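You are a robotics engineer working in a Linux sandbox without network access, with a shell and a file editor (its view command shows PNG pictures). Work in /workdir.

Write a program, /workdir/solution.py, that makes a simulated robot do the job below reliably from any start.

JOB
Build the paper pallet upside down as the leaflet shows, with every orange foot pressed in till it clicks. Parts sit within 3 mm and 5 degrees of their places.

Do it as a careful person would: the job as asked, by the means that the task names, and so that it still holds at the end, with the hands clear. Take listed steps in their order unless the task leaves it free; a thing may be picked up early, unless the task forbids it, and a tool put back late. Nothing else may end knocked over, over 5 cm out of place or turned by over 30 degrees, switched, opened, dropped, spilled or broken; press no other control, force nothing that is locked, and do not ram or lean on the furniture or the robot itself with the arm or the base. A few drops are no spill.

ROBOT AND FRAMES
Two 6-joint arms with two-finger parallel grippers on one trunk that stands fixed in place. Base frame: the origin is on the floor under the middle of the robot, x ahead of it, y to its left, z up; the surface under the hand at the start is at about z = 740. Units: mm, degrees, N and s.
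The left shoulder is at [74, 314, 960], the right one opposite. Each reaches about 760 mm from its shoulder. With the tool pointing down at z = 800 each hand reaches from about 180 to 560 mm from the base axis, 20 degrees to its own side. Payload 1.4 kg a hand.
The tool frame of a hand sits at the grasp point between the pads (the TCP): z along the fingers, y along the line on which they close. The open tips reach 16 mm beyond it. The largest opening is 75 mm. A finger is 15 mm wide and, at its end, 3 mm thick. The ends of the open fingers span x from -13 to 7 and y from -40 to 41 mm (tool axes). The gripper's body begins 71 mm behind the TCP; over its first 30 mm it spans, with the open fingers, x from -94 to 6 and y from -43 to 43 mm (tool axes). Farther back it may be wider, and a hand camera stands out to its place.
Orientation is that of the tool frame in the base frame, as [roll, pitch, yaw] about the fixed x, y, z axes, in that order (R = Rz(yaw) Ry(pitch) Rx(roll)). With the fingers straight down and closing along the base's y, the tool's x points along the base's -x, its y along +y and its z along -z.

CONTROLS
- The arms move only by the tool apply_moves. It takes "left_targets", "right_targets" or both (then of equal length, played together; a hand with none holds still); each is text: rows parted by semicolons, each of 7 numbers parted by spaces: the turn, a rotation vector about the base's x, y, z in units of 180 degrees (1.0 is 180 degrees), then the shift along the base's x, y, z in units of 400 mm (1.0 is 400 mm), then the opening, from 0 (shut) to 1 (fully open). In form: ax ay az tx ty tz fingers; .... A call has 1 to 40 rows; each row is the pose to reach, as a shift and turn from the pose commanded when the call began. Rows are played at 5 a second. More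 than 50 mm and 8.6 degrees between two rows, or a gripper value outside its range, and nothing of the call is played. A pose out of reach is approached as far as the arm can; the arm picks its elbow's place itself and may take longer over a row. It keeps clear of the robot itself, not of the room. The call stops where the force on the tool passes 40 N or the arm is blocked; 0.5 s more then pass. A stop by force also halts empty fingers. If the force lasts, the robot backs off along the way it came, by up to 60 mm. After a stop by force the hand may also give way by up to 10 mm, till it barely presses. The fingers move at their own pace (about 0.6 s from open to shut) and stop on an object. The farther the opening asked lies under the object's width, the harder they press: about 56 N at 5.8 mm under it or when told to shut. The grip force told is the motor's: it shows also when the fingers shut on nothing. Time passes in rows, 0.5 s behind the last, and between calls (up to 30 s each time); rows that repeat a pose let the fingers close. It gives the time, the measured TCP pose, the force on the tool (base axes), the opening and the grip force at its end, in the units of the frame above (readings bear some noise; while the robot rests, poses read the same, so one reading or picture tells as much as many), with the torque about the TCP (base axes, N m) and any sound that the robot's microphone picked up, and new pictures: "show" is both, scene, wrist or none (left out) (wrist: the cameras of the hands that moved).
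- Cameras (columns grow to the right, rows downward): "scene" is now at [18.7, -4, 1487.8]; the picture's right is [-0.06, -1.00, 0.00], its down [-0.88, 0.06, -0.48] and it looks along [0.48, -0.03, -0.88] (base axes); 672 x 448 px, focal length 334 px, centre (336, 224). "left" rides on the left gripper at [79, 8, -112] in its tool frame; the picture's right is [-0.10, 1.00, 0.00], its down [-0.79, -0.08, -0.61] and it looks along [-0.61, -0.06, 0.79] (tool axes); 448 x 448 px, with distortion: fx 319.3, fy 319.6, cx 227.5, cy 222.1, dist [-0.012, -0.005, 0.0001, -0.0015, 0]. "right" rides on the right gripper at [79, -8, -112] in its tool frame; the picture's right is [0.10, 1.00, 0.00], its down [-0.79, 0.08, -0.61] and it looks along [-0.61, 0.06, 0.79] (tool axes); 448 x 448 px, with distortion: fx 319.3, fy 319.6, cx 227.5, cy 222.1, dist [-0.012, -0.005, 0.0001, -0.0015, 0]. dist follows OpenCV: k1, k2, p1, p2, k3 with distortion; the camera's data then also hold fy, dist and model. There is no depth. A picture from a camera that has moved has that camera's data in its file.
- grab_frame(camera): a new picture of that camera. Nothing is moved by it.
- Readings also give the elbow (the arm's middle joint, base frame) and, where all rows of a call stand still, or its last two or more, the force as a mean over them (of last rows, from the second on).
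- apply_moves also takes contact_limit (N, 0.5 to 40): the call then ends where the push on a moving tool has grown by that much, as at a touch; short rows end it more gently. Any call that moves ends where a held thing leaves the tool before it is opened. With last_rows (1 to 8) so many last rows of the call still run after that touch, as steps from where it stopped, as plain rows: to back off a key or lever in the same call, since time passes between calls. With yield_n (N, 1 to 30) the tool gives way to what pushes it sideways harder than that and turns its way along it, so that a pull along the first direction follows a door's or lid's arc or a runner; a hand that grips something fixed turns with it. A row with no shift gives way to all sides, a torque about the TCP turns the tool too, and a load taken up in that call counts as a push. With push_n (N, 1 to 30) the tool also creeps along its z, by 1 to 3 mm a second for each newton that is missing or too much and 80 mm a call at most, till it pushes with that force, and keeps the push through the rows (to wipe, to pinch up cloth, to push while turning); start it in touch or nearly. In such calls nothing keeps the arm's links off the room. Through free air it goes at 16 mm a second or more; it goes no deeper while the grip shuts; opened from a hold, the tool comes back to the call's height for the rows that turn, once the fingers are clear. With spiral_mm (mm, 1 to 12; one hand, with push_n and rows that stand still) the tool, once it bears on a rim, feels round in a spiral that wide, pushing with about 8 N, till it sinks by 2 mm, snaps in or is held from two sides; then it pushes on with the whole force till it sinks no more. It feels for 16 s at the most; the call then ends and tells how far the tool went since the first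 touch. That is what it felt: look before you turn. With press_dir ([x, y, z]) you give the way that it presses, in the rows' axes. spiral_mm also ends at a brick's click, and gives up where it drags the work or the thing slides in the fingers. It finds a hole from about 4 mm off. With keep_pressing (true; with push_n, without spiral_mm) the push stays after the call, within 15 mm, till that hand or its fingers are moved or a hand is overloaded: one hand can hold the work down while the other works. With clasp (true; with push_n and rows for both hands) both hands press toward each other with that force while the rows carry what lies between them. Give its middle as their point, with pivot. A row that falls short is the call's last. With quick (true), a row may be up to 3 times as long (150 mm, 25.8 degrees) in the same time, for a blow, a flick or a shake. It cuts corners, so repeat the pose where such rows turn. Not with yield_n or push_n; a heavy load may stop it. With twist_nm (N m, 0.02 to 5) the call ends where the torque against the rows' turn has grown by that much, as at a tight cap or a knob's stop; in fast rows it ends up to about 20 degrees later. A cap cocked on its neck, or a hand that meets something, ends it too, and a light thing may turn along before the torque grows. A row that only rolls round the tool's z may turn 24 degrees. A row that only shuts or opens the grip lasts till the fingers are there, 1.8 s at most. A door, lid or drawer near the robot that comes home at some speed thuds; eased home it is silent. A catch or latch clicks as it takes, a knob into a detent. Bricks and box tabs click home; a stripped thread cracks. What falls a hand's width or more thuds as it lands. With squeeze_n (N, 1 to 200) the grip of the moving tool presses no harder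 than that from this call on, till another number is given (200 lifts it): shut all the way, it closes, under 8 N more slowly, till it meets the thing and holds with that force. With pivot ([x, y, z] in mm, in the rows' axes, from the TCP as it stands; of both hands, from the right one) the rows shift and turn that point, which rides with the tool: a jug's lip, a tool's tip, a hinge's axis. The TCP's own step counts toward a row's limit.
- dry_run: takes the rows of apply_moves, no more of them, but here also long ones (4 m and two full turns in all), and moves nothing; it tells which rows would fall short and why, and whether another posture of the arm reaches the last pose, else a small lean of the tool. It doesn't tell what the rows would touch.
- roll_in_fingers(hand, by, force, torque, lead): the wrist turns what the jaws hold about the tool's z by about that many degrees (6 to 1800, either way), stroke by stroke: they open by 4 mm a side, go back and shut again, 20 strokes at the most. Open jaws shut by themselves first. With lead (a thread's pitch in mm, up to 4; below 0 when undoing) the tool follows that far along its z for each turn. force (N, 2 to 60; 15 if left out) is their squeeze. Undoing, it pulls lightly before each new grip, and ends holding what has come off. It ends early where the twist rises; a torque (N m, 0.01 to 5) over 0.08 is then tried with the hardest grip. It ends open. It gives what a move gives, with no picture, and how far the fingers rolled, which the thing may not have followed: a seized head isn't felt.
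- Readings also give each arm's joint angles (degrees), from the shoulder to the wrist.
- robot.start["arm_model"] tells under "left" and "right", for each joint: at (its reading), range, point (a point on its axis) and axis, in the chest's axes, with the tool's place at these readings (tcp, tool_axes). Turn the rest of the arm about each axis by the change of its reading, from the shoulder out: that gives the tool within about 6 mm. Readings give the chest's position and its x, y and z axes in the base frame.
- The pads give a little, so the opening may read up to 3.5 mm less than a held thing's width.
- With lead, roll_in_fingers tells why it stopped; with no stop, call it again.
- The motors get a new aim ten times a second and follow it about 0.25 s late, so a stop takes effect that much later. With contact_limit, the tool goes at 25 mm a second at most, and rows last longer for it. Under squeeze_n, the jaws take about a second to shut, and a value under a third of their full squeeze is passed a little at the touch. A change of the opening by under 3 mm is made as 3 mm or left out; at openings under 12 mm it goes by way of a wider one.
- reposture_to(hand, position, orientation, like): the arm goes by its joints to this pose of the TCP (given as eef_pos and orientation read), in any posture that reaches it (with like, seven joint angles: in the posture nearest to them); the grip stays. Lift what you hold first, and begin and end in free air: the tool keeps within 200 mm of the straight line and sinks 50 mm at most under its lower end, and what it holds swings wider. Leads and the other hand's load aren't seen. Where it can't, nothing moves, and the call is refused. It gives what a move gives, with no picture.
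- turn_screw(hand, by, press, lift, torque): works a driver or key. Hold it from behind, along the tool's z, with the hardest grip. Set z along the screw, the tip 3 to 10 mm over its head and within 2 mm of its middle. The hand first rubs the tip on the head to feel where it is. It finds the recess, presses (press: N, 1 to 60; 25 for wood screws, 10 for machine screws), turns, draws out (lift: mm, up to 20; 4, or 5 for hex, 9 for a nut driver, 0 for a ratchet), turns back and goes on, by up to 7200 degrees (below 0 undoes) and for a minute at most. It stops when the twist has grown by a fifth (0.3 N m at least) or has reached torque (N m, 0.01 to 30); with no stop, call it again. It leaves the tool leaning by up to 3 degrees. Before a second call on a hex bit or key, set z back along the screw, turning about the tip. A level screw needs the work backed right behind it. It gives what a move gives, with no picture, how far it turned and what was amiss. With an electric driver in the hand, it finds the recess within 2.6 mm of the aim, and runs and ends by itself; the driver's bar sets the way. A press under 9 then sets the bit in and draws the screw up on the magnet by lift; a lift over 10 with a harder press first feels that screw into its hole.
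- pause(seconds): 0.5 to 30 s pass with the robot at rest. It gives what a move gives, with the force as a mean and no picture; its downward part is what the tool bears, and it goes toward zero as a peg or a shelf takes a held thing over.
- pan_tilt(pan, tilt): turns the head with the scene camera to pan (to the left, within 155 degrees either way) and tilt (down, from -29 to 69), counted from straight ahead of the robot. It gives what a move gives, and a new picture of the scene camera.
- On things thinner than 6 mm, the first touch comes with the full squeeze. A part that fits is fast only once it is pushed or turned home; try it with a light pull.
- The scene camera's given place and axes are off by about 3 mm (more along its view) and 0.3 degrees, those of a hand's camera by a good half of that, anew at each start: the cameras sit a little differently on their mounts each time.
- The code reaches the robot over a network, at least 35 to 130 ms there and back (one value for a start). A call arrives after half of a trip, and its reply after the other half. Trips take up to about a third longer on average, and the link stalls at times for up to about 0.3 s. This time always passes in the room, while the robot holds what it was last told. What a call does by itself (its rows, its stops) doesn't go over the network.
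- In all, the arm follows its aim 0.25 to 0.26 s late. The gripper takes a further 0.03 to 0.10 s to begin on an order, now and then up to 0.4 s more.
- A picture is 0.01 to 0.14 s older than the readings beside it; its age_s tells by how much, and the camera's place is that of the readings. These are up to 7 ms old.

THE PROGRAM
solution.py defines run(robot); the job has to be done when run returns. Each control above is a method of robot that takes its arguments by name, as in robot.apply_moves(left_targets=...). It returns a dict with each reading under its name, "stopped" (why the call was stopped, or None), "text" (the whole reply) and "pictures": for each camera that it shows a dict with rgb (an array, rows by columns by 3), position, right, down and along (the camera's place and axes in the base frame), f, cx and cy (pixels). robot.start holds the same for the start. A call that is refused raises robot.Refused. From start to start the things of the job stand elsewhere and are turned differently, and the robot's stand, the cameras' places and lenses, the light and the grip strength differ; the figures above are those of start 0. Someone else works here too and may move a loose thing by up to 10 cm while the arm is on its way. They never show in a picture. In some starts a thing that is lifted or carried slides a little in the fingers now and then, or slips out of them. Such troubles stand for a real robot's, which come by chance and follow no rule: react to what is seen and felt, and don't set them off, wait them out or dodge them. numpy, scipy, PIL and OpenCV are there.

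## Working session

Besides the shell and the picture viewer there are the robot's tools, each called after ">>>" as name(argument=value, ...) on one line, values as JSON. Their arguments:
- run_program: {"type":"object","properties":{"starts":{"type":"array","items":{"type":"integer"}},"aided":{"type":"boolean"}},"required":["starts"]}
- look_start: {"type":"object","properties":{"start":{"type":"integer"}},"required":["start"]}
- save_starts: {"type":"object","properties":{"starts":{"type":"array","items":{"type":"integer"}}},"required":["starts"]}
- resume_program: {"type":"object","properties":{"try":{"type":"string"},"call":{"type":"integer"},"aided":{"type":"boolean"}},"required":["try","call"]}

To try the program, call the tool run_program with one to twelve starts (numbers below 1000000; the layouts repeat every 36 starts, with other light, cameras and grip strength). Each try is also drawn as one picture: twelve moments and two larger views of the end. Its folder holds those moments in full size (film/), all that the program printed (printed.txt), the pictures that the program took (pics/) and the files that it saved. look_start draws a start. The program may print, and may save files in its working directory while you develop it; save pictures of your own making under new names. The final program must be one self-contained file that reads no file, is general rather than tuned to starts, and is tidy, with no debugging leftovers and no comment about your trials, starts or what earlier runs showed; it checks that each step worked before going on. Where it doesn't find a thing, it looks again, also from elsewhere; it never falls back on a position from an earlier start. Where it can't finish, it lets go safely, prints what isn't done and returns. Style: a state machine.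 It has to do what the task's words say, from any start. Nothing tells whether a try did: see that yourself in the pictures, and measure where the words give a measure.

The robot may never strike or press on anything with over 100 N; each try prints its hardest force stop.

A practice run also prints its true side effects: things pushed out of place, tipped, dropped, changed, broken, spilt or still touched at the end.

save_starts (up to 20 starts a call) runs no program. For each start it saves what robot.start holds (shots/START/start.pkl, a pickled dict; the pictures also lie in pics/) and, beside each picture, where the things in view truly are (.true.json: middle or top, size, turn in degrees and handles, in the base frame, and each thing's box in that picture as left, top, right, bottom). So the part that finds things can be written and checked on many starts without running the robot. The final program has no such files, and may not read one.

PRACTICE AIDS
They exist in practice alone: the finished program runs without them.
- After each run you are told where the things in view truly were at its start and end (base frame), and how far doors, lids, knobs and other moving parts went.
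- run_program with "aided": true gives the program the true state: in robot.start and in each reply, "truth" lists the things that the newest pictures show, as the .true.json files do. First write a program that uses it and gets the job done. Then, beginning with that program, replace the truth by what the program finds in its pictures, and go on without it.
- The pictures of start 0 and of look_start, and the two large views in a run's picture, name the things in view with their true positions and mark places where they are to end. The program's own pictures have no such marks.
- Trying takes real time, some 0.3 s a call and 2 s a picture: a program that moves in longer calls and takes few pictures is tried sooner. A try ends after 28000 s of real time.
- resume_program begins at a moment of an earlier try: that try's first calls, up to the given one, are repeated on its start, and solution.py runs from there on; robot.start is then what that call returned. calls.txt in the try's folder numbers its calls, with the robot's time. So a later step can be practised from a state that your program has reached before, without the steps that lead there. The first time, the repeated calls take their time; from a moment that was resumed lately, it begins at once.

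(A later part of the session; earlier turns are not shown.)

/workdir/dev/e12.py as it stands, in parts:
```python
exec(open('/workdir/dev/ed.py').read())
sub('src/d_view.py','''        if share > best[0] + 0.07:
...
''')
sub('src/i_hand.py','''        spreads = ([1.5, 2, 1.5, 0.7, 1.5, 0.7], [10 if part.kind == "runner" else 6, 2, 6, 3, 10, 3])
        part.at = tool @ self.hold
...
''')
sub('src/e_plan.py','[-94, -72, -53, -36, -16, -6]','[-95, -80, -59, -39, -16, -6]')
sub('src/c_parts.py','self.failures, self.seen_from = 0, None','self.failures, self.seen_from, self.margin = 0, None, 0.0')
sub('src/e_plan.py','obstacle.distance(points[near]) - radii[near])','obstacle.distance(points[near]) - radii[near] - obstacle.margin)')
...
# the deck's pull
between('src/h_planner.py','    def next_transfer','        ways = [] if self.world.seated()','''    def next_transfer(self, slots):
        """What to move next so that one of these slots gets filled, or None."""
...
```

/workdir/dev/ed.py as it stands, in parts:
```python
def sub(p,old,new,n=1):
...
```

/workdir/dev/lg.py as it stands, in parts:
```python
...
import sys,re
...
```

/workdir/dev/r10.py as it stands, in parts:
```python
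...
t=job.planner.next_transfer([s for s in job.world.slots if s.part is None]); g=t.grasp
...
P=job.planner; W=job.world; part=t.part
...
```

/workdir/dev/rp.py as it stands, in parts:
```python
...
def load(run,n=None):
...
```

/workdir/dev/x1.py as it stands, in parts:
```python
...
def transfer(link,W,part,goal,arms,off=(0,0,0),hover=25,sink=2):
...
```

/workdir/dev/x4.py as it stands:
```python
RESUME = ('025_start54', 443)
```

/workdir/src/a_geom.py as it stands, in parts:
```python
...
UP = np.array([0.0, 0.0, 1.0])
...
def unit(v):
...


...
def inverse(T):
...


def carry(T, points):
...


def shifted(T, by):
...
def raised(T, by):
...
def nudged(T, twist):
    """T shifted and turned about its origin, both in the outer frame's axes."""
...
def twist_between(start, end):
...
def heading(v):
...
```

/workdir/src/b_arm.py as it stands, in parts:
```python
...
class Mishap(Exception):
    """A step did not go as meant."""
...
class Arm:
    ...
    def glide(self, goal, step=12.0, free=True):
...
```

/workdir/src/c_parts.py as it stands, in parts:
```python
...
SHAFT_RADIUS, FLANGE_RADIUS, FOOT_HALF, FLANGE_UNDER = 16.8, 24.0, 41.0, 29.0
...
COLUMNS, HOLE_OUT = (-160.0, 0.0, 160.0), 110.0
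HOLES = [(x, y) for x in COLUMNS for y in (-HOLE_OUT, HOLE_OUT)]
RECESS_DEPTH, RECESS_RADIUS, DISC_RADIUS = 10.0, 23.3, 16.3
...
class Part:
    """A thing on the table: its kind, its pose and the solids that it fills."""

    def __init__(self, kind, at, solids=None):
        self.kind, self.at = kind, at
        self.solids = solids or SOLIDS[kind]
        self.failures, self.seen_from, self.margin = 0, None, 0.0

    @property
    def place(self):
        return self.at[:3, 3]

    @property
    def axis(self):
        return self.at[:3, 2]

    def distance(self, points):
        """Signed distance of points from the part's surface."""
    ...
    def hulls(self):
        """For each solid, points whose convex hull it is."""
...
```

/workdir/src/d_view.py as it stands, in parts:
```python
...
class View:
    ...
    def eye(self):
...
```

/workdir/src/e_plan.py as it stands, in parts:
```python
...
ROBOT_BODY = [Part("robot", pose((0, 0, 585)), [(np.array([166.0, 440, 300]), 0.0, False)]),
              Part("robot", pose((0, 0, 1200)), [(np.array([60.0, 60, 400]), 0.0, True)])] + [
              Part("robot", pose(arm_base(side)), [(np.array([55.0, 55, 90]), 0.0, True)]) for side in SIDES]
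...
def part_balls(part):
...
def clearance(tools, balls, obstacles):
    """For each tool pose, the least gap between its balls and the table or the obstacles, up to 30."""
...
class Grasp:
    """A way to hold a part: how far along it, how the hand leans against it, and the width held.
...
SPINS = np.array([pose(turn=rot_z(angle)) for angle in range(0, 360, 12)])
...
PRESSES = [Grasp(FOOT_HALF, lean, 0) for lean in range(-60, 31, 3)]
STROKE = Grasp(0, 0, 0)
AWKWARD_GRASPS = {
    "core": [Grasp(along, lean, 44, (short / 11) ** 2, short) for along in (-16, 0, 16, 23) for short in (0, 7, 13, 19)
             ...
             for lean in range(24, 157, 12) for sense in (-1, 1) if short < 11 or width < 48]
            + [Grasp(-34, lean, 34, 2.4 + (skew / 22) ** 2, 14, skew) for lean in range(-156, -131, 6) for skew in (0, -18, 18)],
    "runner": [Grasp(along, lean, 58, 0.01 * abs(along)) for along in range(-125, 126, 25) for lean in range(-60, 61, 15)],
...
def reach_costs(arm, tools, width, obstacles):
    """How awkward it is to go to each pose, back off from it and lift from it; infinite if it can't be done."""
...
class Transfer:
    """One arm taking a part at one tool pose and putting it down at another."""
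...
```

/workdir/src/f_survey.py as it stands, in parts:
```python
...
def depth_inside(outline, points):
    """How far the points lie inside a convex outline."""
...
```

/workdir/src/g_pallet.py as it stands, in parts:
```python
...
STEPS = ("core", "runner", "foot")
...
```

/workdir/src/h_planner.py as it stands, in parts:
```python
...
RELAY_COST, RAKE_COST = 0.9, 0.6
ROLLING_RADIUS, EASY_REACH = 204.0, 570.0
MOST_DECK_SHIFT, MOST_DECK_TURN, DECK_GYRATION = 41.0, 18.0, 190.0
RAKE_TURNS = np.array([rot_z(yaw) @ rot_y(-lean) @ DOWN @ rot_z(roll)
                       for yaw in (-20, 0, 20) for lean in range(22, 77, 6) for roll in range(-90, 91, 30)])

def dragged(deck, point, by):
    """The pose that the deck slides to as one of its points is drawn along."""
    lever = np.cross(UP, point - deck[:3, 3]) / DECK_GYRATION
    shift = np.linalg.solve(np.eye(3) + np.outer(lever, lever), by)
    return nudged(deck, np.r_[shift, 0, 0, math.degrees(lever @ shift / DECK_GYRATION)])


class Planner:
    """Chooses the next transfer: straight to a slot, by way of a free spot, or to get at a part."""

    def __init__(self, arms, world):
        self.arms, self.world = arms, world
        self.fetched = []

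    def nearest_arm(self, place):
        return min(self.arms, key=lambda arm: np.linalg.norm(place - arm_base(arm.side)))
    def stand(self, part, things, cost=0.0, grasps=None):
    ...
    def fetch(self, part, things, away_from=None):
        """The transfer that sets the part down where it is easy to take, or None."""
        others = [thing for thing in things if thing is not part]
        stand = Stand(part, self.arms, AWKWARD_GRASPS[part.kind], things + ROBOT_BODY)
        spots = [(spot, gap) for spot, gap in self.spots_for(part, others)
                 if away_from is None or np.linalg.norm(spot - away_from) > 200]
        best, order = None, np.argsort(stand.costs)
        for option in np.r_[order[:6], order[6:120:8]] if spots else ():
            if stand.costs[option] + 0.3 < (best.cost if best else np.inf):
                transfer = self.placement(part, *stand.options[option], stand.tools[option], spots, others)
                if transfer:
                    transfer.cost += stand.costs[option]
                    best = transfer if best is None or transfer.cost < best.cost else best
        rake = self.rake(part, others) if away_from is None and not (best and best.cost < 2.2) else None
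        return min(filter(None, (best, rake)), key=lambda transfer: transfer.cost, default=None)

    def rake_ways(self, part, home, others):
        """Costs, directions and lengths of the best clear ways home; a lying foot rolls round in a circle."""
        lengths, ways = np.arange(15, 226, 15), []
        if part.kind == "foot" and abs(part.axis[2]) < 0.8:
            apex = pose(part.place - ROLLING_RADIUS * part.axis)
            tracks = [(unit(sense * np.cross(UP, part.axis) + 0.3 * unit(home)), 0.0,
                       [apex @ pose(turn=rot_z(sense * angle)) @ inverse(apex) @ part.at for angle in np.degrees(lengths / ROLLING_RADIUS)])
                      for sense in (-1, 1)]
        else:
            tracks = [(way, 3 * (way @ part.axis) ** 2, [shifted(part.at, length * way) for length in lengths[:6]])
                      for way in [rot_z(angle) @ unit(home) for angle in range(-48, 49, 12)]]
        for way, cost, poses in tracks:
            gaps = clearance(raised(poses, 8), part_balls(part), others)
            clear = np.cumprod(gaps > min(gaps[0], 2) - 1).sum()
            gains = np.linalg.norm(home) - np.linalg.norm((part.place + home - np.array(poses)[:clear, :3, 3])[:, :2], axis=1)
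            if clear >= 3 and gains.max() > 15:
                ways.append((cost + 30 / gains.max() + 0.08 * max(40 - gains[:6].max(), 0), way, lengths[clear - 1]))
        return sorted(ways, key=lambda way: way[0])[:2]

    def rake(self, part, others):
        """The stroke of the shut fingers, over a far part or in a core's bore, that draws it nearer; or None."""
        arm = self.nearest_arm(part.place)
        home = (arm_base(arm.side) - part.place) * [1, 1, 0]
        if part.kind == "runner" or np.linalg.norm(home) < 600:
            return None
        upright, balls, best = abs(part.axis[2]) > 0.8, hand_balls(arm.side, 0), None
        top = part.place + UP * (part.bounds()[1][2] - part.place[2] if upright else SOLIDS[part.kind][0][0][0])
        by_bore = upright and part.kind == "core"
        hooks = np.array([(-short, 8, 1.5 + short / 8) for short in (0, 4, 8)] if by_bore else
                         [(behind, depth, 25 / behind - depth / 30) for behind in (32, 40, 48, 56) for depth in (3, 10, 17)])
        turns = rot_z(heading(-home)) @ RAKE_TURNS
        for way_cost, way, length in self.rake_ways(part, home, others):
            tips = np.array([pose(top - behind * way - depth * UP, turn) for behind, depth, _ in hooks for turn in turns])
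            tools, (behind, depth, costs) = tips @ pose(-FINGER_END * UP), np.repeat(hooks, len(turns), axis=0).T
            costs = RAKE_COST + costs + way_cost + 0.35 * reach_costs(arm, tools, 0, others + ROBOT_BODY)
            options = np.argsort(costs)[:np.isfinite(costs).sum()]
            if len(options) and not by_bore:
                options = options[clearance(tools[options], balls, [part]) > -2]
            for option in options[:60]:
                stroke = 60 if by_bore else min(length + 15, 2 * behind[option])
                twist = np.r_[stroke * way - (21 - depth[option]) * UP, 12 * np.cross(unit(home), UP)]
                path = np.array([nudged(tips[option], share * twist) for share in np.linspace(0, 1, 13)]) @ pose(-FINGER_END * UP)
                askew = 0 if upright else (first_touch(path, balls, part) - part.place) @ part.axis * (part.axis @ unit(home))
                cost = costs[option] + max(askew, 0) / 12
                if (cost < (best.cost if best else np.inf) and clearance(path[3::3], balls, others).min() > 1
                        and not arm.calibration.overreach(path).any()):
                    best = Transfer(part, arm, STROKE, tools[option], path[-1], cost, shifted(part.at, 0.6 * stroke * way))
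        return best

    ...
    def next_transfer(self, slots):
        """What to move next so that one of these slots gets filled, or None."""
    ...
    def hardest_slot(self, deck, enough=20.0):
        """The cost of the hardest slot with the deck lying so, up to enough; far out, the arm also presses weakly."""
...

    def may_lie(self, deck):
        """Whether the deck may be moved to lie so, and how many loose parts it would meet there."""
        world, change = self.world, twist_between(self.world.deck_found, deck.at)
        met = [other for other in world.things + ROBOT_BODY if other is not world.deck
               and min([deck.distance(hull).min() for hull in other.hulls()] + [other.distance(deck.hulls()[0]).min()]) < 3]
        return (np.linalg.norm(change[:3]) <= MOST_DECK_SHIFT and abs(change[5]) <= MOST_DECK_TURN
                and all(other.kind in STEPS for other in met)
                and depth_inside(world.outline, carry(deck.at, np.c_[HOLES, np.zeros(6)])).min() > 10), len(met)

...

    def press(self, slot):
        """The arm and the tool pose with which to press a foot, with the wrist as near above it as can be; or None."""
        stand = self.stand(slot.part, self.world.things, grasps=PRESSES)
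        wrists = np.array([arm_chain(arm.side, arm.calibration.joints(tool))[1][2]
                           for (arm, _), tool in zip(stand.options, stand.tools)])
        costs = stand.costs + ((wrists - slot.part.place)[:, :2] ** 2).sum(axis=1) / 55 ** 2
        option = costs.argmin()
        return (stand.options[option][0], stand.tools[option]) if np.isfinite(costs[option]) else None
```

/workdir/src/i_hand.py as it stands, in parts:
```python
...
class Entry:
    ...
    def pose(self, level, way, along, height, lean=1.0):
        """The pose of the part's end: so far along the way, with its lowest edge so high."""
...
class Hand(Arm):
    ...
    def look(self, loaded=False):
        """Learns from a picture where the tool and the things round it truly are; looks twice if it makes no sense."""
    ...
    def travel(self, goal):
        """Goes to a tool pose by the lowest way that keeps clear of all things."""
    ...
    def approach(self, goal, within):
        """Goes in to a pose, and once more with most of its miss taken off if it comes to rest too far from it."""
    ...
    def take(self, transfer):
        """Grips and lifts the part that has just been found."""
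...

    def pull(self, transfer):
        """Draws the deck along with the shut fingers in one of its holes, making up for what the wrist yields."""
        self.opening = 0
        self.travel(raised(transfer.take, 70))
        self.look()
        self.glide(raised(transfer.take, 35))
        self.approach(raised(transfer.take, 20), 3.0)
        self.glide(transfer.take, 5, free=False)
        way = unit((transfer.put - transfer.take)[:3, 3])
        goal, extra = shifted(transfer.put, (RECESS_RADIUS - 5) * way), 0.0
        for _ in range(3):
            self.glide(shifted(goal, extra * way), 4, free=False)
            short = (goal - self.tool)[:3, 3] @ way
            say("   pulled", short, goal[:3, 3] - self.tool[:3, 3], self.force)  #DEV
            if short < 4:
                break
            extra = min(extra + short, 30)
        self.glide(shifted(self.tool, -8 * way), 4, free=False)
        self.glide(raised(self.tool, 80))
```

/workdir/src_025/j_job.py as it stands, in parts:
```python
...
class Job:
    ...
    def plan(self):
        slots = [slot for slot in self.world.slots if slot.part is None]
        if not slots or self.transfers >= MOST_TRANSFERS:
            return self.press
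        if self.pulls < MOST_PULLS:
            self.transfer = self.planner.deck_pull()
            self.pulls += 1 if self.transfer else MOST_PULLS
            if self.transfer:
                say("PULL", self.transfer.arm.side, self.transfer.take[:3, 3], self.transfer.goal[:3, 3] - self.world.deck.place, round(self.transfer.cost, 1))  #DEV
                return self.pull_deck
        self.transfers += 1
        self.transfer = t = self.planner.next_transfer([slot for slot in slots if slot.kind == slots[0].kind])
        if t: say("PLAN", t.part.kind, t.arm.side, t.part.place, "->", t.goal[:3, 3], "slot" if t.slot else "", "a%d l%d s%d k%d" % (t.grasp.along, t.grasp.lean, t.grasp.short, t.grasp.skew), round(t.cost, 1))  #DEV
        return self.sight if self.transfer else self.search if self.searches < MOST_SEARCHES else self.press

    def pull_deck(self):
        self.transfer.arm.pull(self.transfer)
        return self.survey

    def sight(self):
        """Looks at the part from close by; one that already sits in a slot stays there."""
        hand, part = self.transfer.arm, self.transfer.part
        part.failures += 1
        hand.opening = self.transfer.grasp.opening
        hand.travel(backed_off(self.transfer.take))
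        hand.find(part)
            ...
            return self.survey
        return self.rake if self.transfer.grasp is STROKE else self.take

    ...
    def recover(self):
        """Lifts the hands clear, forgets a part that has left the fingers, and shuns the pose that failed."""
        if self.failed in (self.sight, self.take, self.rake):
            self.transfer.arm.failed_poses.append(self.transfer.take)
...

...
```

```bash
cd /workdir && cat dev/ed.py && cat > dev/e40.py <<'E'
exec(open('/workdir/dev/ed.py').read())
f='src/h_planner.py'
s=open(f).read()
s=s.replace('''MOST_DECK_SHIFT, MOST_DECK_TURN, DECK_GYRATION = 41.0, 18.0, 190.0
''','''MOST_DECK_SHIFT, MOST_DECK_TURN = 41.0, 18.0
GYRATIONS = {"deck": 190.0, "runner": 130.0}
''')
a=s.index('def dragged'); b=s.index('class Planner')
s=s[:a]+'''def dragged(board, point, by):
    """The deck or a runner as it lies once one of its points has been drawn along."""
    lever = np.cross(UP, point - board.place) / GYRATIONS[board.kind]
    shift = np.linalg.solve(np.eye(3) + np.outer(lever, lever), by)
    return Part(board.kind, nudged(board.at, np.r_[shift, 0, 0, math.degrees(lever @ shift / GYRATIONS[board.kind])]))


'''+s[b:]
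a=s.index('    def may_lie'); b=s.index('    def press(self, slot)')
s=s[:a]+'''    def best_pull(self, board, holes, lengths, judge, least):
        """The pull with the shut fingers in a hole of a board that the judge rates best, if below least; else None."""
        others, best = [thing for thing in self.world.things if thing is not board] + ROBOT_BODY, None
        for x, y in holes:
            hole = Part("foot", board.at @ pose((x, y, -FOOT_HALF - 3)))
            hooks = [(arm, np.vstack([grasp.tools(hole, arm.side) for grasp in PRESSES if abs(grasp.lean) < 20]))
                     for arm in self.arms]
            hooks = [(arm, tools, reach_costs(arm, tools, 0, others)) for arm, tools in hooks]
            hooks = [hook for hook in hooks if np.isfinite(hook[2]).any()]
            for way, length in itertools.product(SPINS[::2, :3, 0], lengths) if hooks else ():
                moved = dragged(board, hole.place, length * way)
                if depth_inside(self.world.outline, carry(moved.at, np.c_[holes, np.zeros(len(holes))])).min() < 10:
                    continue
                cost = 0.004 * length + judge(moved, least - 0.004 * length)
                for arm, tools, costs in hooks if cost < least else ():
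                    costs = cost + 0.03 * (costs + reach_costs(arm, shifted(tools, (length + 25) * way), 0, others))
                    if costs.min() < least:
                        least, hook = costs.min(), tools[costs.argmin()]
                        best = Transfer(board, arm, HOOK, hook, shifted(hook, length * way), least, moved.at)
        return best

    def deck_pull(self):
        """If a slot is hardly within reach, the short pull at the deck that helps most; else None."""
        world = self.world
        others = [thing for thing in world.things if thing is not world.deck] + ROBOT_BODY

        def judge(deck, enough):
            change = twist_between(world.deck_found, deck.at)
            met = [other for other in others if deck.gap_to(other) < (15 if other.kind == "runner" else 3)]
            if (np.linalg.norm(change[:3]) > MOST_DECK_SHIFT or abs(change[5]) > MOST_DECK_TURN or 0.3 * len(met) > enough
                    or any(other.kind not in STEPS for other in met)):
                return np.inf
            return 0.3 * len(met) + self.hardest_slot(deck, enough - 0.3 * len(met))

        least = self.hardest_slot(world.deck) - 0.4
        return self.best_pull(world.deck, HOLES, (40, 30, 20, 10), judge, least) if least > 1.5 else None

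    def runner_pull(self, runner, others):
        """The pull that draws a runner out to where the fingers have room to grip it, or None."""
        def judge(moved, enough):
            gaps = clearance(raised([runner.at, moved.at], 8), part_balls(runner), others)
            return np.inf if gaps[1] < min(gaps[0], 2) - 3 else 2 * RAKE_COST + self.stand(moved, others).costs.min()

        return self.best_pull(runner, [(-HOLE_OUT, 0), (HOLE_OUT, 0)], (70, 45), judge, 12.0)

'''+s[b:]
s=s.replace('''        rake = self.rake(part, others) if away_from is None and not (best and best.cost < 2.2) else None
        return min(filter(None, (best, rake)), key=lambda transfer: transfer.cost, default=None)''','''        slide = self.runner_pull if part.kind == "runner" else self.rake
        slide = slide(part, others) if away_from is None and not (best and best.cost < 2.2) else None
        return min(filter(None, (best, slide)), key=lambda transfer: transfer.cost, default=None)''')
s=s.replace('''        if part.kind == "runner" or np.linalg.norm(home) < 600:''','''        if np.linalg.norm(home) < 600:''')
s=s.replace("max(askew, 0) / 12","max(askew, 0) / 12 + (askew > 22) * 2.0")
open(f,'w').write(s)

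f='src/e_plan.py'; s=open(f).read()
s=s.replace("STROKE = Grasp(0, 0, 0)\n","STROKE, HOOK = Grasp(0, 0, 0), Grasp(0, 0, 0)\n")
open(f,'w').write(s)

f='src/c_parts.py'; s=open(f).read()
s=s.replace('''    @property
    def bottom(self):''','''    def gap_to(self, other):
        """The least distance of either's corners from the other's surface."""
        return min(first.distance(hull).min() for first, second in ((self, other), (other, self)) for hull in second.hulls())

    @property
    def bottom(self):''')
open(f,'w').write(s)

f='src/i_hand.py'; s=open(f).read()
a=s.index('    def pull(self, transfer)'); b=s.index('        for _ in range(3):\n            self.glide(shifted(goal, extra')
s=s[:a]+'''    def pull(self, transfer):
        """Draws a board along with the shut fingers in one of its holes, making up for what the wrist yields."""
        board, hook = transfer.part, inverse(transfer.origin) @ transfer.take
        self.opening = 0
        self.travel(raised(board.at @ hook, 70))
        self.look()
        hook, by = board.at @ hook, (transfer.put - transfer.take)[:3, 3]
        if np.linalg.norm((hook - transfer.take)[:3, 3]) > 20:
            raise Mishap("a %s lies otherwise than planned" % board.kind)
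        self.glide(raised(hook, 35))
        self.approach(raised(hook, 20), 3.0)
        self.glide(hook, 5, free=False)
        way = unit(by)
        goal, extra = shifted(hook, by + (RECESS_RADIUS - 5) * way), 0.0
'''+s[b:]
open(f,'w').write(s)

f='src/j_job.py'; s=open(f).read()
s=s.replace("return self.pull_deck","return self.pull").replace("def pull_deck(self)","def pull(self)")
s=s.replace("return self.rake if self.transfer.grasp is STROKE else self.take","return {STROKE: self.rake, HOOK: self.pull}.get(self.transfer.grasp, self.take)")
s=s.replace("if self.failed in (self.sight, self.take, self.rake):","if self.failed in (self.sight, self.take, self.rake, self.pull):")
open(f,'w').write(s)
E
python dev/e40.py; head -20 src/a_geom.py; cat dev/build.py; cat dev/p9.py | head -30
```

```text
def sub(p,old,new,n=1):
    p='/workdir/'+p; s=open(p).read(); assert old in s,(p,old); open(p,'w').write(s.replace(old,new,n))
def between(p,a,b,new):
    p='/workdir/'+p; s=open(p).read(); i=s.index(a); j=s.index(b,i) if b else len(s); open(p,'w').write(s[:i]+new+s[j:])
import math
from contextlib import suppress

import cv2
import numpy as np
from scipy.spatial.transform import Rotation

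UP = np.array([0.0, 0.0, 1.0])


# ---------------------------------------------------------------- geometry
# Poses are 4 x 4 matrices; lengths are in mm and angles in degrees.

def unit(v):
    v = np.asarray(v, float)
    return v / np.maximum(np.linalg.norm(v, axis=-1, keepdims=True), 1e-9)


def rot_x(a):
    c, s = math.cos(math.radians(a)), math.sin(math.radians(a))
import glob,sys,re
src=''.join(open(f).read() for f in sorted(glob.glob('/workdir/src/*.py')))
if 'final' in sys.argv: src=''.join(l for l in src.splitlines(True) if '#DEV' not in l)
else: src+=open('/workdir/dev/harness.py').read()+''.join(open(f).read() for f in sys.argv[1:])
compile(src,'solution.py','exec'); open('/workdir/solution.py','w').write(src); print(len(src.splitlines()),'lines')
exec(open('/workdir/dev/lib.py').read()); import time
exec(open('/workdir/dev/p2.py').read().split("for s in [int")[0].split("\n",1)[1])
for a in arms: a.calibration.x[12]=float(sys.argv[1])
for s in range(36):
    w=world(s); P=Planner(arms,w); out=['h%.1f'%P.hardest_slot(w.deck)]; t0=time.time()
    for k in range(4):
        t=P.deck_pull()
        if not t: break
        d=twist_between(w.deck.at,t.goal)[[0,1,5]]; w.deck.at=t.goal; out.append('%s %s%s by %s h%.1f;'%(d.round(),t.arm.side[0],t.take[:2,3].round(),(t.put-t.take)[:2,3].round(),P.hardest_slot(w.deck)))
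    if len(out)>1 or float(out[0][1:])>1.7: print(s,'%.0fs'%(time.time()-t0),' '.join(out),flush=True)
```

```bash
cd /workdir && sed -i '1i import itertools' src/a_geom.py && python dev/build.py && cat > dev/r11.py <<'E'
exec(open('/workdir/dev/rp.py').read())
import time
ST=pickle.load(open('runs/030_start80/states.pkl','rb')); print(sorted(ST)[-8:])
job=load('runs/030_start80',sorted(ST)[-5]); w=job.world; P=job.planner
print(job.first, job.searches, job.mishaps, job.transfers)
t0=time.time(); t=P.next_transfer([s for s in w.slots if s.part is None and s.kind=='runner'])
print(time.time()-t0,t.part.place,t.arm.side,t.take[:3,3],t.put[:3,3],t.goal[:3,3],heading(t.goal[:3,0]),t.cost,t.grasp is HOOK)
E
python dev/r11.py; python dev/r10.py runs/030_start90 502 | head -3; python dev/p9.py -10; cat dev/harness.py | head -70
```

```text
2450 lines
[187, 197, 232, 265, 271, 277, 283, 289]
plan 0 2 12
0.34406280517578125 [ 478.85 -292.03  748.  ] right [ 371.   -284.57  761.9 ] [ 348.5  -323.54  761.9 ] [ 457.25 -314.28  748.  ] -174.34373214198177 2.7824380032857845 True
[775.6  208.37 761.  ] [ 0.98 -0.19  0.1 ] [770.7  256.12 761.  ] 0 0 0.0 0.0 0 5.528487946623722 0.8273553848266602
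(np.float64(5.528487946623722), array([770.7 , 256.12, 761.  ]))
left -34 -144 14 18 4.721770390685415 4.111901651545793
4 4s h2.0 [-39.  -7.   1.] r[382. -24.] by [-39.  -8.] h0.5;
8 3s h3.3 [-39.  -6.   1.] r[417. -28.] by [-39.  -8.] h1.4;
10 3s h2.6 [-32.  18.  -3.] l[396.  16.] by [-32.  24.] h0.9;
15 3s h20.0 [-36.  14.   2.] l[284.  79.] by [-39.   8.] h1.3;
17 4s h20.0 [-29.   7.  -5.] r[439. -56.] by [-39.   8.] h1.7;
18 2s h2.2 [-39.   6.  -1.] r[418. -95.] by [-39.   8.] h0.5;
23 3s h20.0 [-35. -14.  -2.] r[289. -98.] by [-39.  -8.] h1.2;
24 5s h20.0 [-33.  22.  -1.] l[277.  43.] by [-32.  24.] h1.4;
27 25s h20.0 [16. -5. -2.] l[224.  30.] by [20.  0.] h0.8;


import pickle as _pickle, time as _time, traceback as _tb
np.set_printoptions(precision=1, suppress=True, linewidth=200)
_LOG = open('log.txt', 'w'); _N = [0]; _NOTES = []; _TRUTH = [None]; _T0 = _time.time(); _CALLS = []; _CAM = [None]
def say(*a): print(_N[0], *a, file=_LOG, flush=True)
def logcall(name, arguments, reply):
    _N[0] += 1
    if name == 'grab_frame': _TRUTH[0] = reply.get('truth'); _CAM[0] = arguments['camera']
    extra = {k: v for k, v in reply.items() if not k.startswith(('left_', 'right_', 'chest', 'head ')) and 'allow' not in k and 'mean force' not in k
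             and k not in ('text', 'time', 'pictures', 'truth', 'taken', 'stops so far') and not k.startswith('stopped in') and v}
    if extra: say('   CALL', name, {k: v for k, v in arguments.items() if 'targets' not in k}, extra)
    _CALLS.append((name, arguments, {k: v for k, v in reply.items() if k not in ('pictures', 'text')}))
def note(tag, view, fit):
    d = getattr(fit, 'debug', None)
    _NOTES.append(dict(n=_N[0], cam=_CAM[0], tag=tag, camera=view.camera.copy(), parts=[(p.kind, p.at.copy()) for p in fit.parts], free=np.packbits(view.free),
                       px=None if d is None else view.pixels(d[0]).astype(np.float32), found=None if d is None else d[4], off=None if d is None else d[5].astype(np.float32)))
_TDECK = [None]
def _to_mine(world):
    for t in _TRUTH[0] or []:
        if t['name'] == 'pallet deck': _TDECK[0] = t
    t = _TDECK[0]
    return np.zeros(3) if t is None else np.r_[world.deck.place[:2] - t['centre'][:2], 0]
def _near(part, shift):
    ts = [t for t in _TRUTH[0] or [] if t['name'] == 'pallet ' + part.kind]
    return min(ts, key=lambda t: np.linalg.norm(part.place - shift - t['centre'])) if ts else None
def compare(hand, part):
    shift = _to_mine(hand.world); t = _near(part, shift)
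    if t: say('      truth', t['centre'], 'tilt', t['tilt'], 'mine-truth', part.place - shift - t['centre'], 'my tilt %.1f' % angle_between(part.axis, UP), 'deck', _TDECK[0]['centre'][:2], _TDECK[0]['yaw'])
def compare_world(world):
    if not _TRUTH[0]: return
    shift = _to_mine(world); bad = []
    for p in world.parts:
        t = _near(p, shift)
        if t is None or np.linalg.norm(p.place - shift - t['centre']) > 6: bad.append((p.kind, p.place.round().tolist(), t and (t['centre'], t['tilt'])))
    say('   world', _TDECK[0]['centre'], _TDECK[0]['yaw'], shift[:2], 'missing', [world.missing(k) for k in STEPS], 'bad', bad)
import sys as _sys, types as _types, os as _os
_mod = _sys.modules['sol'] = _types.ModuleType('sol'); _STATES = {}; _own = Part.__module__
for _k, _v in list(globals().items()):
    if isinstance(_v, type) and _v.__module__ == _own: _v.__module__ = 'sol'; setattr(_mod, _k, _v)
RESUME = None
def checkpoint(job, state):
    if state.__name__ not in ('plan', 'press'): return
    keep = job.link.robot, job.link.reply, job.troubles, [h.sight for h in job.hands]
    job.link.robot = job.link.reply = job.troubles = job.failed = None
    for h in job.hands: h.sight = None
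    _STATES[_N[0]] = _pickle.dumps((state.__name__, job))
    job.link.robot, job.link.reply, job.troubles = keep[:3]
    for h, s in zip(job.hands, keep[3]): h.sight = s
def _patch(old, new):
    for k, v in vars(new).items(): vars(old).setdefault(k, v)
def resumed(robot):
    name, job = _pickle.loads(_pickle.load(open('/workdir/runs/%s/states.pkl' % RESUME[0], 'rb'))[RESUME[1]])
    fresh = Job(robot); job.link.robot, job.link.reply, job.troubles = robot, robot.start, fresh.troubles
    for o, n in [(job, fresh), (job.world, fresh.world), (job.planner, fresh.planner)] + list(zip(job.hands, fresh.hands)) + list(zip(job.world.slots, pallet_slots(job.world.deck))) + [(p, Part(p.kind, p.at)) for p in job.world.things if p.kind in SOLIDS]: _patch(o, n)
    job.mishaps = 0; _TDECK[0] = dict(centre=job.world.deck.place.round().tolist(), yaw=0)
    def prepare():
        del job.prepare
        for hand in job.hands: hand.refresh(); hand.follow([hand.q], rest=1)
        return getattr(job, RESUME[2] if len(RESUME) > 2 else name)
    job.prepare = prepare; job.run()
MOST_MISHAPS = 12
_run = run
def run(robot):
    try: (resumed if RESUME else _run)(robot)
    except Exception: say(_tb.format_exc()); print(_tb.format_exc()[-600:])
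    finally:
        _pickle.dump(_STATES, open('states.pkl', 'wb')); _pickle.dump((_NOTES, _CALLS), open('notes.pkl', 'wb')); print('calls', _N[0], 'robot s', [c[2]['time'] for c in _CALLS if 'time' in c[2]][-1], 'real s', round(_time.time() - _T0), 'cpu', round(_time.process_time()))
```

```bash
cd /workdir && echo "RESUME = ('030_start80', 265)" > dev/x4.py; python dev/build.py dev/x4.py; sed -n '260,268p' runs/030_start80/calls.txt | cut -c1-100
```

```text
2451 lines
260 534.6 s grab_frame
261 536.8 s apply_moves
262 539.2 s apply_moves
263 539.3 s grab_frame
264 545.1 s apply_moves
265 545.3 s grab_frame
266 546.8 s pan_tilt
267 547.0 s grab_frame
268 549.4 s pan_tilt
```

>>> resume_program(try="030_start80", call=265, aided=true)

```text
start 80: the program ran to its end; ended at 1524 s after 518 calls; force stops 0; side effects: none; picture: runs/031_start80/film.png
truly, at the start (base frame, mm): pallet deck middle [525.0, -30.0, 750.0], turned -90.0 degrees; pallet core middle [336.0, 51.0, 770.0], turned -86.0 degrees; pallet core middle [375.0, 307.0, 770.0], turned 69.0 degrees; pallet core middle [420.0, 474.0, 770.0], turned 155.0 degrees; pallet core middle [704.0, 220.0, 770.0], turned -68.0 degrees; pallet core middle [352.0, 464.0, 770.0], turned -177.0 degrees; pallet core middle [485.0, 234.0, 770.0], turned -28.0 degrees; pallet runner middle [485.0, -293.0, 748.0], turned -93.0 degrees; pallet runner middle [535.0, -388.0, 748.0], turned -85.0 degrees; pallet foot middle [463.0, 391.0, 761.0], turned 101.0 degrees; pallet foot middle [569.0, 371.0, 761.0], turned 26.0 degrees; pallet foot middle [572.0, 238.0, 761.0], turned 136.0 degrees; pallet foot middle [731.0, 102.0, 761.0], turned 179.0 degrees; pallet foot middle [707.0,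 313.0, 761.0], turned -20.0 degrees; pallet foot middle [721.0, 435.0, 761.0], turned 65.0 degrees
truly, at the end (base frame, mm): pallet deck middle [499.0, -60.0, 750.0], turned -92.0 degrees; pallet core middle [383.0, -216.0, 780.0], turned -86.0 degrees; pallet core middle [608.0, -65.0, 780.0], turned 45.0 degrees; pallet core middle [615.0, 96.0, 780.0], turned -67.0 degrees; pallet runner middle [493.0, -220.0, 812.0], turned -92.0 degrees; pallet runner middle [499.0, -61.0, 812.0], turned -92.0 degrees; pallet runner middle [505.0, 99.0, 812.0], turned 88.0 degrees; pallet foot middle [389.0, -56.0, 791.0], turned 140.0 degrees; pallet foot middle [383.0, -216.0, 791.0], turned 20.0 degrees; pallet foot middle [395.0, 104.0, 791.0], turned 80.0 degrees; pallet foot middle [602.0, -224.0, 791.0], turned -64.0 degrees; pallet foot middle [614.0, 96.0, 791.0], turned 118.0 degrees; pallet foot middle [608.0, -64.0, 791.0], turned 134.0 degrees
Trouble: the left arm stopped: stopped in row 5 (left hand): the held thing left the tool; the commanded pose is now the measured one
Trouble: the left arm stopped: stopped in row 7 (left hand): the held thing left the tool; the commanded pose is now the measured one
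Trouble: a foot is not where it was
Trouble: a foot does not go in
The pallet is built, and all six feet clicked.
calls 518 robot s 1523.7 real s 822 cpu 62
```

```bash
cd /workdir && python dev/lg.py runs/031_start80 0 22 | cut -c1-150 | grep -v "==" | head -20; grep -n "TROUBLE" runs/031_start80/log.txt | cut -c1-120; grep -h "PLAN foot.* a0 l0" runs/02[5-9]*/log.txt runs/03*/log.txt | wc -l;  for r in runs/02[5-9]* runs/030*; do grep -A14 "PLAN foot.* a0 l0" $r/log.txt | grep "PLAN foot.* a0 l0\|found foot" | cut -c1-100 | sed "s#^#${r#runs/} #"; done | head -70
```

```text
2 PLAN runner right [478.9 -292 748] -> [457.2 -314.3 748] a0 l0 s0 k0 2.8
14 lost runner [478.4 -292.9 748] [150.] [27.]
14 PLAN runner right [456.4 -312.3 748] -> [485.9 -216.7 812] slot a-45 l-18 s0 k0 1.8
79:52 TROUBLE the left arm stopped: stopped in row 5 (left hand): the held thing left the tool; the commanded pose is no
96:63 TROUBLE the left arm stopped: stopped in row 7 (left hand): the held thing left the tool; the commanded pose is no
345:232 TROUBLE a foot is not where it was
534:343 TROUBLE a foot does not go in
31
025_start36 336 PLAN foot left [666.1 460.9 761. ] -> [615.3 416.9 761. ]  a0 l0 s0 k0 0.8
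025_start36 347 found foot [573.6 404.  761. ] [ 0.3 -1.   0.1] 0.92
025_start36 385 PLAN foot left [768.2 261.4 761. ] -> [728.1 287.9 761. ]  a0 l0 s0 k0 2.5
025_start36 396 found foot [728.4 283.9 761. ] [-0.8 -0.6  0.1] 0.93
025_start36 432 PLAN foot left [765.9 420.3 761. ] -> [722.3 440.2 761. ]  a0 l0 s0 k0 2.6
025_start36 443 found foot [721.3 437.9 761. ] [-0.7 -0.7  0.1] 0.93
025_start44 29 PLAN foot left [735.3 102.4 761. ] -> [723.1 155.  761. ]  a0 l0 s0 k0 2.6
025_start44 40 found foot [730.1 160.1 761. ] [ 1.  -0.3  0.1] 0.8
025_start44 40 PLAN foot left [730.1 160.1 761. ] -> [704.5 119.5 761. ]  a0 l0 s0 k0 3.9
025_start44 51 found foot [711.  113.8 761. ] [ 1.  -0.3  0.1] 0.9
025_start44 430 PLAN foot left [711.9 320.3 761. ] -> [644.7 319.5 761. ]  a0 l0 s0 k0 1.1
025_start44 441 found foot [625.4 322.2 761. ] [-0.1  1.   0.1] 0.9
025_start51 503 PLAN foot left [672.6 388.5 761. ] -> [606.8 402.2 761. ]  a0 l0 s0 k0 0.8
025_start51 514 found foot [592.6 410.1 761. ] [0.4 0.9 0.1] 0.91
025_start54 392 PLAN foot left [724.5 448.8 761. ] -> [680.7 468.4 761. ]  a0 l0 s0 k0 2.4
025_start54 403 found foot [682.1 466.6 761. ] [-0.6 -0.8  0.1] 0.92
025_start54 443 PLAN foot left [773.5 203.1 761. ] -> [769.5 250.9 761. ]  a0 l0 s0 k0 2.6
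025_start54 454 found foot [801.7 264.8 761. ] [ 0.7 -0.7  0.1] 0.91
028_start54 2 PLAN foot left [773.5 203.1 761. ] -> [769.5 250.9 761. ]  a0 l0 s0 k0 5.6
028_start54 13 found foot [777.  275.7 761. ] [1.  0.1 0.1] 0.91
028_start54 13 PLAN foot left [777.  275.7 761. ] -> [764.3 312.  761. ]  a0 l0 s0 k0 4.3
028_start54 24 found foot [767.8 312.9 761. ] [ 0.9 -0.4  0.1] 0.92
028_start54 24 PLAN foot left [767.8 312.9 761. ] -> [744.1 282.8 761. ]  a0 l0 s0 k0 2.6
028_start54 35 found foot [741.5 268.4 761. ] [ 0.8 -0.6  0.1] 0.92
028_start54 35 PLAN foot left [741.5 268.4 761. ] -> [705.5 236.6 761. ]  a0 l0 s0 k0 1.8
028_start54 46 found foot [705.6 229.9 761. ] [ 0.8 -0.6  0.1] 0.92
028_start54 46 PLAN foot left [705.6 229.9 761. ] -> [654.4 186.5 761. ]  a0 l0 s0 k0 1.5
028_start54 57 found foot [655.6 180.2 761. ] [ 0.7 -0.7  0.1] 0.93
029_start50 299 PLAN foot left [682.1 299.6 761. ] -> [615.  296.2 761. ]  a0 l0 s0 k0 0.9
029_start50 310 found foot [601.1 296.3 761. ] [-0.1 -1.   0.1] 0.93
029_start50 446 PLAN foot left [761.3 376.  761. ] -> [723.5 368.9 761. ]  a0 l0 s0 k0 2.4
029_start50 457 found foot [722.4 368.9 761. ] [-0.3  1.   0.1] 0.89
029_start50 457 PLAN foot left [722.4 368.9 761. ] -> [666.4 355.6 761. ]  a0 l0 s0 k0 1.4
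029_start50 468 found foot [658.1 353.5 761. ] [-0.4  0.9  0.1] 0.87
029_start69 298 PLAN foot left [698.3 434.  761. ] -> [640.9 429.2 761. ]  a0 l0 s0 k0 1.1
029_start69 309 found foot [615.8 424.6 761. ] [ 0.2 -1.   0.1] 0.93
029_start69 405 PLAN foot left [696.  345.6 761. ] -> [629.4 355.1 761. ]  a0 l0 s0 k0 0.9
029_start69 416 found foot [608.1 357.6 761. ] [0.1 1.  0.1] 0.93
029_start69 472 PLAN foot left [678.8 223.9 761. ] -> [643.3 229.5 761. ]  a0 l0 s0 k0 1.5
029_start69 485 found foot [630.8 238.3 761. ] [-0.6 -0.8  0.1] 0.69
029_start70 321 PLAN foot left [741.9 416.2 761. ] -> [694.5 424.  761. ]  a0 l0 s0 k0 2.0
029_start70 332 found foot [697.7 421.8 761. ] [0.2 1.  0.1] 0.9
029_start70 332 PLAN foot left [697.7 421.8 761. ] -> [630.8 427.2 761. ]  a0 l0 s0 k0 1.1
029_start70 343 found foot [623.5 426.8 761. ] [0.1 1.  0.1] 0.91
030_start107 367 PLAN foot left [573.4 643.2 761. ] -> [525.5 596.1 761. ]  a0 l0 s0 k0 0.8
030_start107 378 found foot [521.7 590.9 761. ] [ 0.7 -0.7  0.1] 0.89
030_start71 387 PLAN foot left [569.1 646.3 761. ] -> [521.8 598.6 761. ]  a0 l0 s0 k0 0.8
030_start71 398 found foot [489.9 590.8 761. ] [ 0.3 -0.9  0.1] 0.92
030_start80 29 PLAN foot left [726.3 102.1 761. ] -> [714.3 154.7 761. ]  a0 l0 s0 k0 3.6
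030_start80 40 found foot [727.8 185.7 761. ] [-1.   0.   0.1] 0.9
030_start87 460 PLAN foot left [676.7 393.8 761. ] -> [610.7 406.5 761. ]  a0 l0 s0 k0 0.8
030_start87 471 found foot [592.3 413.3 761. ] [0.2 1.  0.1] 0.9
030_start90 502 PLAN foot left [775.6 208.4 761. ] -> [770.7 256.1 761. ]  a0 l0 s0 k0 5.5
030_start90 513 found foot [787.4 280.4 761. ] [ 1.  -0.3  0.1] 0.9
030_start90 513 PLAN foot left [787.4 280.4 761. ] -> [785.5 347.5 761. ]  a0 l0 s0 k0 6.4
030_start90 524 found foot [811.4 359.3 761. ] [ 0.9 -0.4  0.1] 0.9
```

```bash
cd /workdir && python - <<'E'
exec(open('/workdir/dev/ed.py').read())
sub('src/h_planner.py',"max(askew, 0) / 12 + (askew > 22) * 2.0","max(askew, 0) / 12")
sub('src/h_planner.py',"""ways.append((cost + 30 / gains.max() + 0.08 * max(40 - gains[:6].max(), 0), way, lengths[clear - 1]))""","""slow = 0.08 * max(40 - gains[:6].max(), 0) + 0.5 * max(3 - gains[0], 0)
                ways.append((cost + 30 / gains.max() + slow, way, lengths[clear - 1]))""")
sub('src/e_plan.py',"""for lean in range(-156, -131, 6) for skew in (0, -18, 18)],""","""for lean in range(-153, -131, 3) for skew in range(-24, 25, 8)],""")
E
python dev/r10.py runs/030_start90 502; echo "RESUME = ('030_start90', 502)" > dev/x4.py; python dev/build.py dev/x4.py
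```

```text
[775.6  208.37 761.  ] [ 0.98 -0.19  0.1 ] [440. 436. 761.] -34 -141 14 8 34 6.101499553106068 0.9979236125946045
(np.float64(7.3424843057118725), array([770.7 , 256.12, 761.  ]))
left -34 -141 14 8 4.32852313302716 3.6584487775907633
   1.7729764200789089
left -34 -144 14 16 5.048231230882378 5.992373271223471
   2.1031509667443133
left -34 -144 14 -24 5.252717852101023 2.0732657755728496
   1.7760789121548253
right -34 -135 14 24 inf -315.21659086107127
   0.9100066304858565
right -34 -132 14 -24 inf -412.5211835861618
   1.1366283189111703
right -34 -132 14 -16 inf -394.4591364318411
   1.0962176119390281
[-17.85  -0.08  -1.22  -0.07  -0.93  -0.  ]
2452 lines
```

>>> resume_program(try="030_start90", call=502, aided=true)

```text
start 90: the program ran to its end; ended at 1210 s after 115 calls; force stops 0; side effects: none; picture: runs/032_start90/film.png
truly, at the start (base frame, mm): pallet deck middle [526.0, -91.0, 750.0], turned -87.0 degrees; pallet core middle [345.0, 199.0, 770.0], turned -169.0 degrees; pallet core middle [555.0, 341.0, 770.0], turned -84.0 degrees; pallet core middle [488.0, 447.0, 770.0], turned 178.0 degrees; pallet core middle [661.0, 286.0, 770.0], turned -73.0 degrees; pallet core middle [428.0, 193.0, 770.0], turned 85.0 degrees; pallet core middle [648.0, 183.0, 770.0], turned -93.0 degrees; pallet runner middle [540.0, -351.0, 748.0], turned -92.0 degrees; pallet runner middle [525.0, -431.0, 748.0], turned -90.0 degrees; pallet runner middle [531.0, -558.0, 748.0], turned 71.0 degrees; pallet foot middle [575.0, 452.0, 761.0], turned 175.0 degrees; pallet foot middle [353.0, 430.0, 761.0], turned -26.0 degrees; pallet foot middle [389.0, 346.0, 761.0], turned 99.0 degrees; pallet foot middle [725.0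, 451.0, 761.0], turned 128.0 degrees; pallet foot middle [772.0, 206.0, 761.0], turned 96.0 degrees; pallet foot middle [504.0, 211.0, 761.0], turned 146.0 degrees
truly, at the end (base frame, mm): pallet deck middle [491.0, -92.0, 750.0], turned -87.0 degrees; pallet core middle [373.0, 61.0, 780.0], turned 162.0 degrees; pallet core middle [391.0, -257.0, 780.0], turned -167.0 degrees; pallet core middle [592.0, 74.0, 780.0], turned 130.0 degrees; pallet core middle [382.0, -98.0, 780.0], turned 54.0 degrees; pallet runner middle [483.0, 67.0, 812.0], turned -86.0 degrees; pallet runner middle [492.0, -92.0, 812.0], turned -87.0 degrees; pallet runner middle [501.0, -251.0, 812.0], turned 93.0 degrees; pallet foot middle [592.0, 74.0, 791.0], turned 125.0 degrees; pallet foot middle [382.0, -98.0, 791.0], turned 172.0 degrees; pallet foot middle [391.0, -258.0, 791.0], turned 64.0 degrees; pallet foot middle [610.0, -245.0, 791.0], turned 9.0 degrees; pallet foot middle [601.0, -86.0, 791.0], turned 22.0 degrees; pallet foot middle [372.0, 61.0, 791.0], turned 28.0 degrees
The pallet is built, and all six feet clicked.
calls 115 robot s 1209.7 real s 582 cpu 5
```

```bash
cd /workdir && sed -n '1,45p' runs/032_start90/log.txt | grep -v "==" | cut -c1-150; python dev/ov.py runs/032_start90 3-16 0.6
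```

```text
2 PLAN foot left [775.6 208.4 761. ] -> [440. 436. 761.]  a-34 l-141 s14 k8 6.1
4    look f55/59 [ 0.1 -0.5  0.5 -0.  -0.  -0. ]
4    found [-0.8  0.9  0.  -0.  -0.  -0.4] gap 2.1
6    look f47/52 [ 0.4  0.6  0.7 -0.  -0.1  0.1]
7    approach [-0.7 -0.3  0.1]
8    gripped 32.5
10       fit 0.69 [16.] [-1.3 -4.  -2.2  0.2  0.6 -0.5]
10       fit 0.9 [20.] [ 0.3 -2.9 -3.6 -0.4 -2.2 -4.2]
10    look  [ 0.  0.  0.  0. -0. -0.]
12       fit 0.86 [21.] [ 1.8 -0.2  0.6  0.7 -0.1 -0.5]
12    look  [ 0.  0.  0.  0. -0.  0.]
12    room 8.3 0.0
14       fit 0.95 [20.] [-0.5  0.1 -0.2 -0.   0.  -0. ]
14    look  [ 0.  0.  0. -0. -0.  0.]
14    down [-1.3  0.7 -3.6  0.2  0.   0.1] -3.7
18 deck 0.04846646401443877 0.9666666666666667
18    world [494.0, -93.0, 750.0] -87.0 [ 3.4 -4.5] missing [0, 0, 0] bad [('core', [598.0, 69.0, 780.0], ([605.0, -89.0, 780.0], 0)), ('core', [616.0
18 PLAN foot left [442.9 436.7 761.4] -> [403.4 -22.3 801. ]  a35 l-72 s0 k0 3.9
20    look f62/65 [ 0.8 -0.   0.8  0.1 -0.2 -0. ]
20    found [-2.5  1.1  0.   0.   0.  -0.8] gap 8.0
22    look f59/62 [ 0.1  0.4 -0.   0.1 -0.  -0. ]
23    approach [-0.  -1.5 -0.7]
24    gripped 46.4
26       fit 0.95 [43.] [-0.3 -0.2 -0.9 -0.2  0.1 -0.4]
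26    look  [ 0.  0.  0.  0. -0.  0.]
28       fit 0.85 [27.] [ 3.1 -0.9  0.1 -0.2 -0.3  0. ]
28    look d1/1 f8/8 r5/5 r40/53 r33/33 [ 0.7 -0.8  1.4 -0.1 -0.3 -0. ]
28    room 15.0 0.0
30       fit 0.0 [0.] [0. 0. 0. 0. 0. 0.]
30       fit 0.0 [0.] [0. 0. 0. 0. 0. 0.]
30    look d13/13 c0/1 [-0.1 -0.2  0.6 -0.1  0.  -0. ]
30    down [-1.1 -0.4  1.1 -0.3  0.2 -0.4] 1.0
34 deck 0.09353515755633168 0.9666666666666667
34    world [494.0, -93.0, 750.0] -87.0 [ 3.4 -4.5] missing [0, 0, 0] bad [('core', [598.0, 69.0, 780.0], ([605.0, -89.0, 780.0], 0))]
```

View /workdir/dev/a.png

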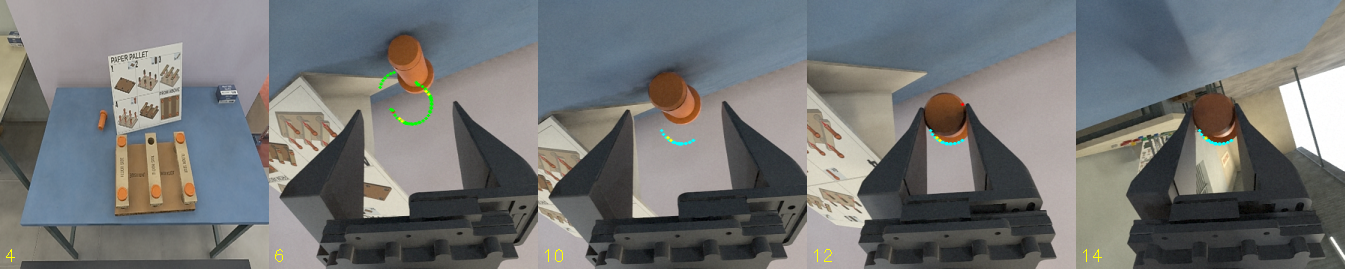

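```bash
cd /workdir && python dev/build.py && python dev/smoke.py runs/021_start9 140 2>&1 | tail -3; cat dev/st.py
```

```text
2451 lines
Trouble: a core is not where it was
calls 131 robot s 274.3 real s 15 cpu 18
replayed
# seat statistics over runs
import sys,re,numpy as np
np.set_printoptions(precision=1,suppress=True,linewidth=200)
S={}; vec=lambda s:np.array(s.replace(',',' ').split(),float)
for d in sys.argv[1:]:
    L=open(d+'/log.txt').read().splitlines(); kind=None
    for i,l in enumerate(L):
        m=re.search(r'PLAN (\w+)',l)
        if m: kind=m.group(1); s=S.setdefault(kind,dict(seats=0,hov=0,peck=0,first=[],later=[],e=[],h=[]))
        if ' way [' in l: s['seats']+=1
        m=re.search(r'hover (\d+) miss \[(.*?)\]',l)
        if m:
            s['hov']+=1; s['first' if m.group(1)=='0' else 'later'].append(vec(m.group(2))[:3]); t=re.search(r'mine-truth \[(.*?)\]',L[i+1])
            if t and np.linalg.norm(vec(t.group(1)))<9: s['e'].append(vec(t.group(1)))
        m=re.search(r'peck \d+ \[.*?\] \[(.*?)\]',l)
        if m: s['peck']+=1; t=re.search(r'truth \[(.*?)\]',L[i+1]); s['h'].append('%.0f/%s'%(vec(m.group(1)).max(),int(vec(t.group(1))[2])%100 if t else '-'))
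for k,s in S.items():
    if s['hov']: print(k,'seats',s['seats'],'hovers',s['hov'],'pecks',s['peck'],'rms first',np.sqrt(np.mean(np.square(s['first']),0)),'later',np.sqrt(np.mean(np.square(s['later']),0)),'e',s['e'] and np.mean(s['e'],0),'+-',s['e'] and np.std(s['e'],0)); print('    ',' '.join(s['h']) if k!='foot' else ' '.join(h for h in s['h'] if int(h.split('/')[0])>23))
```

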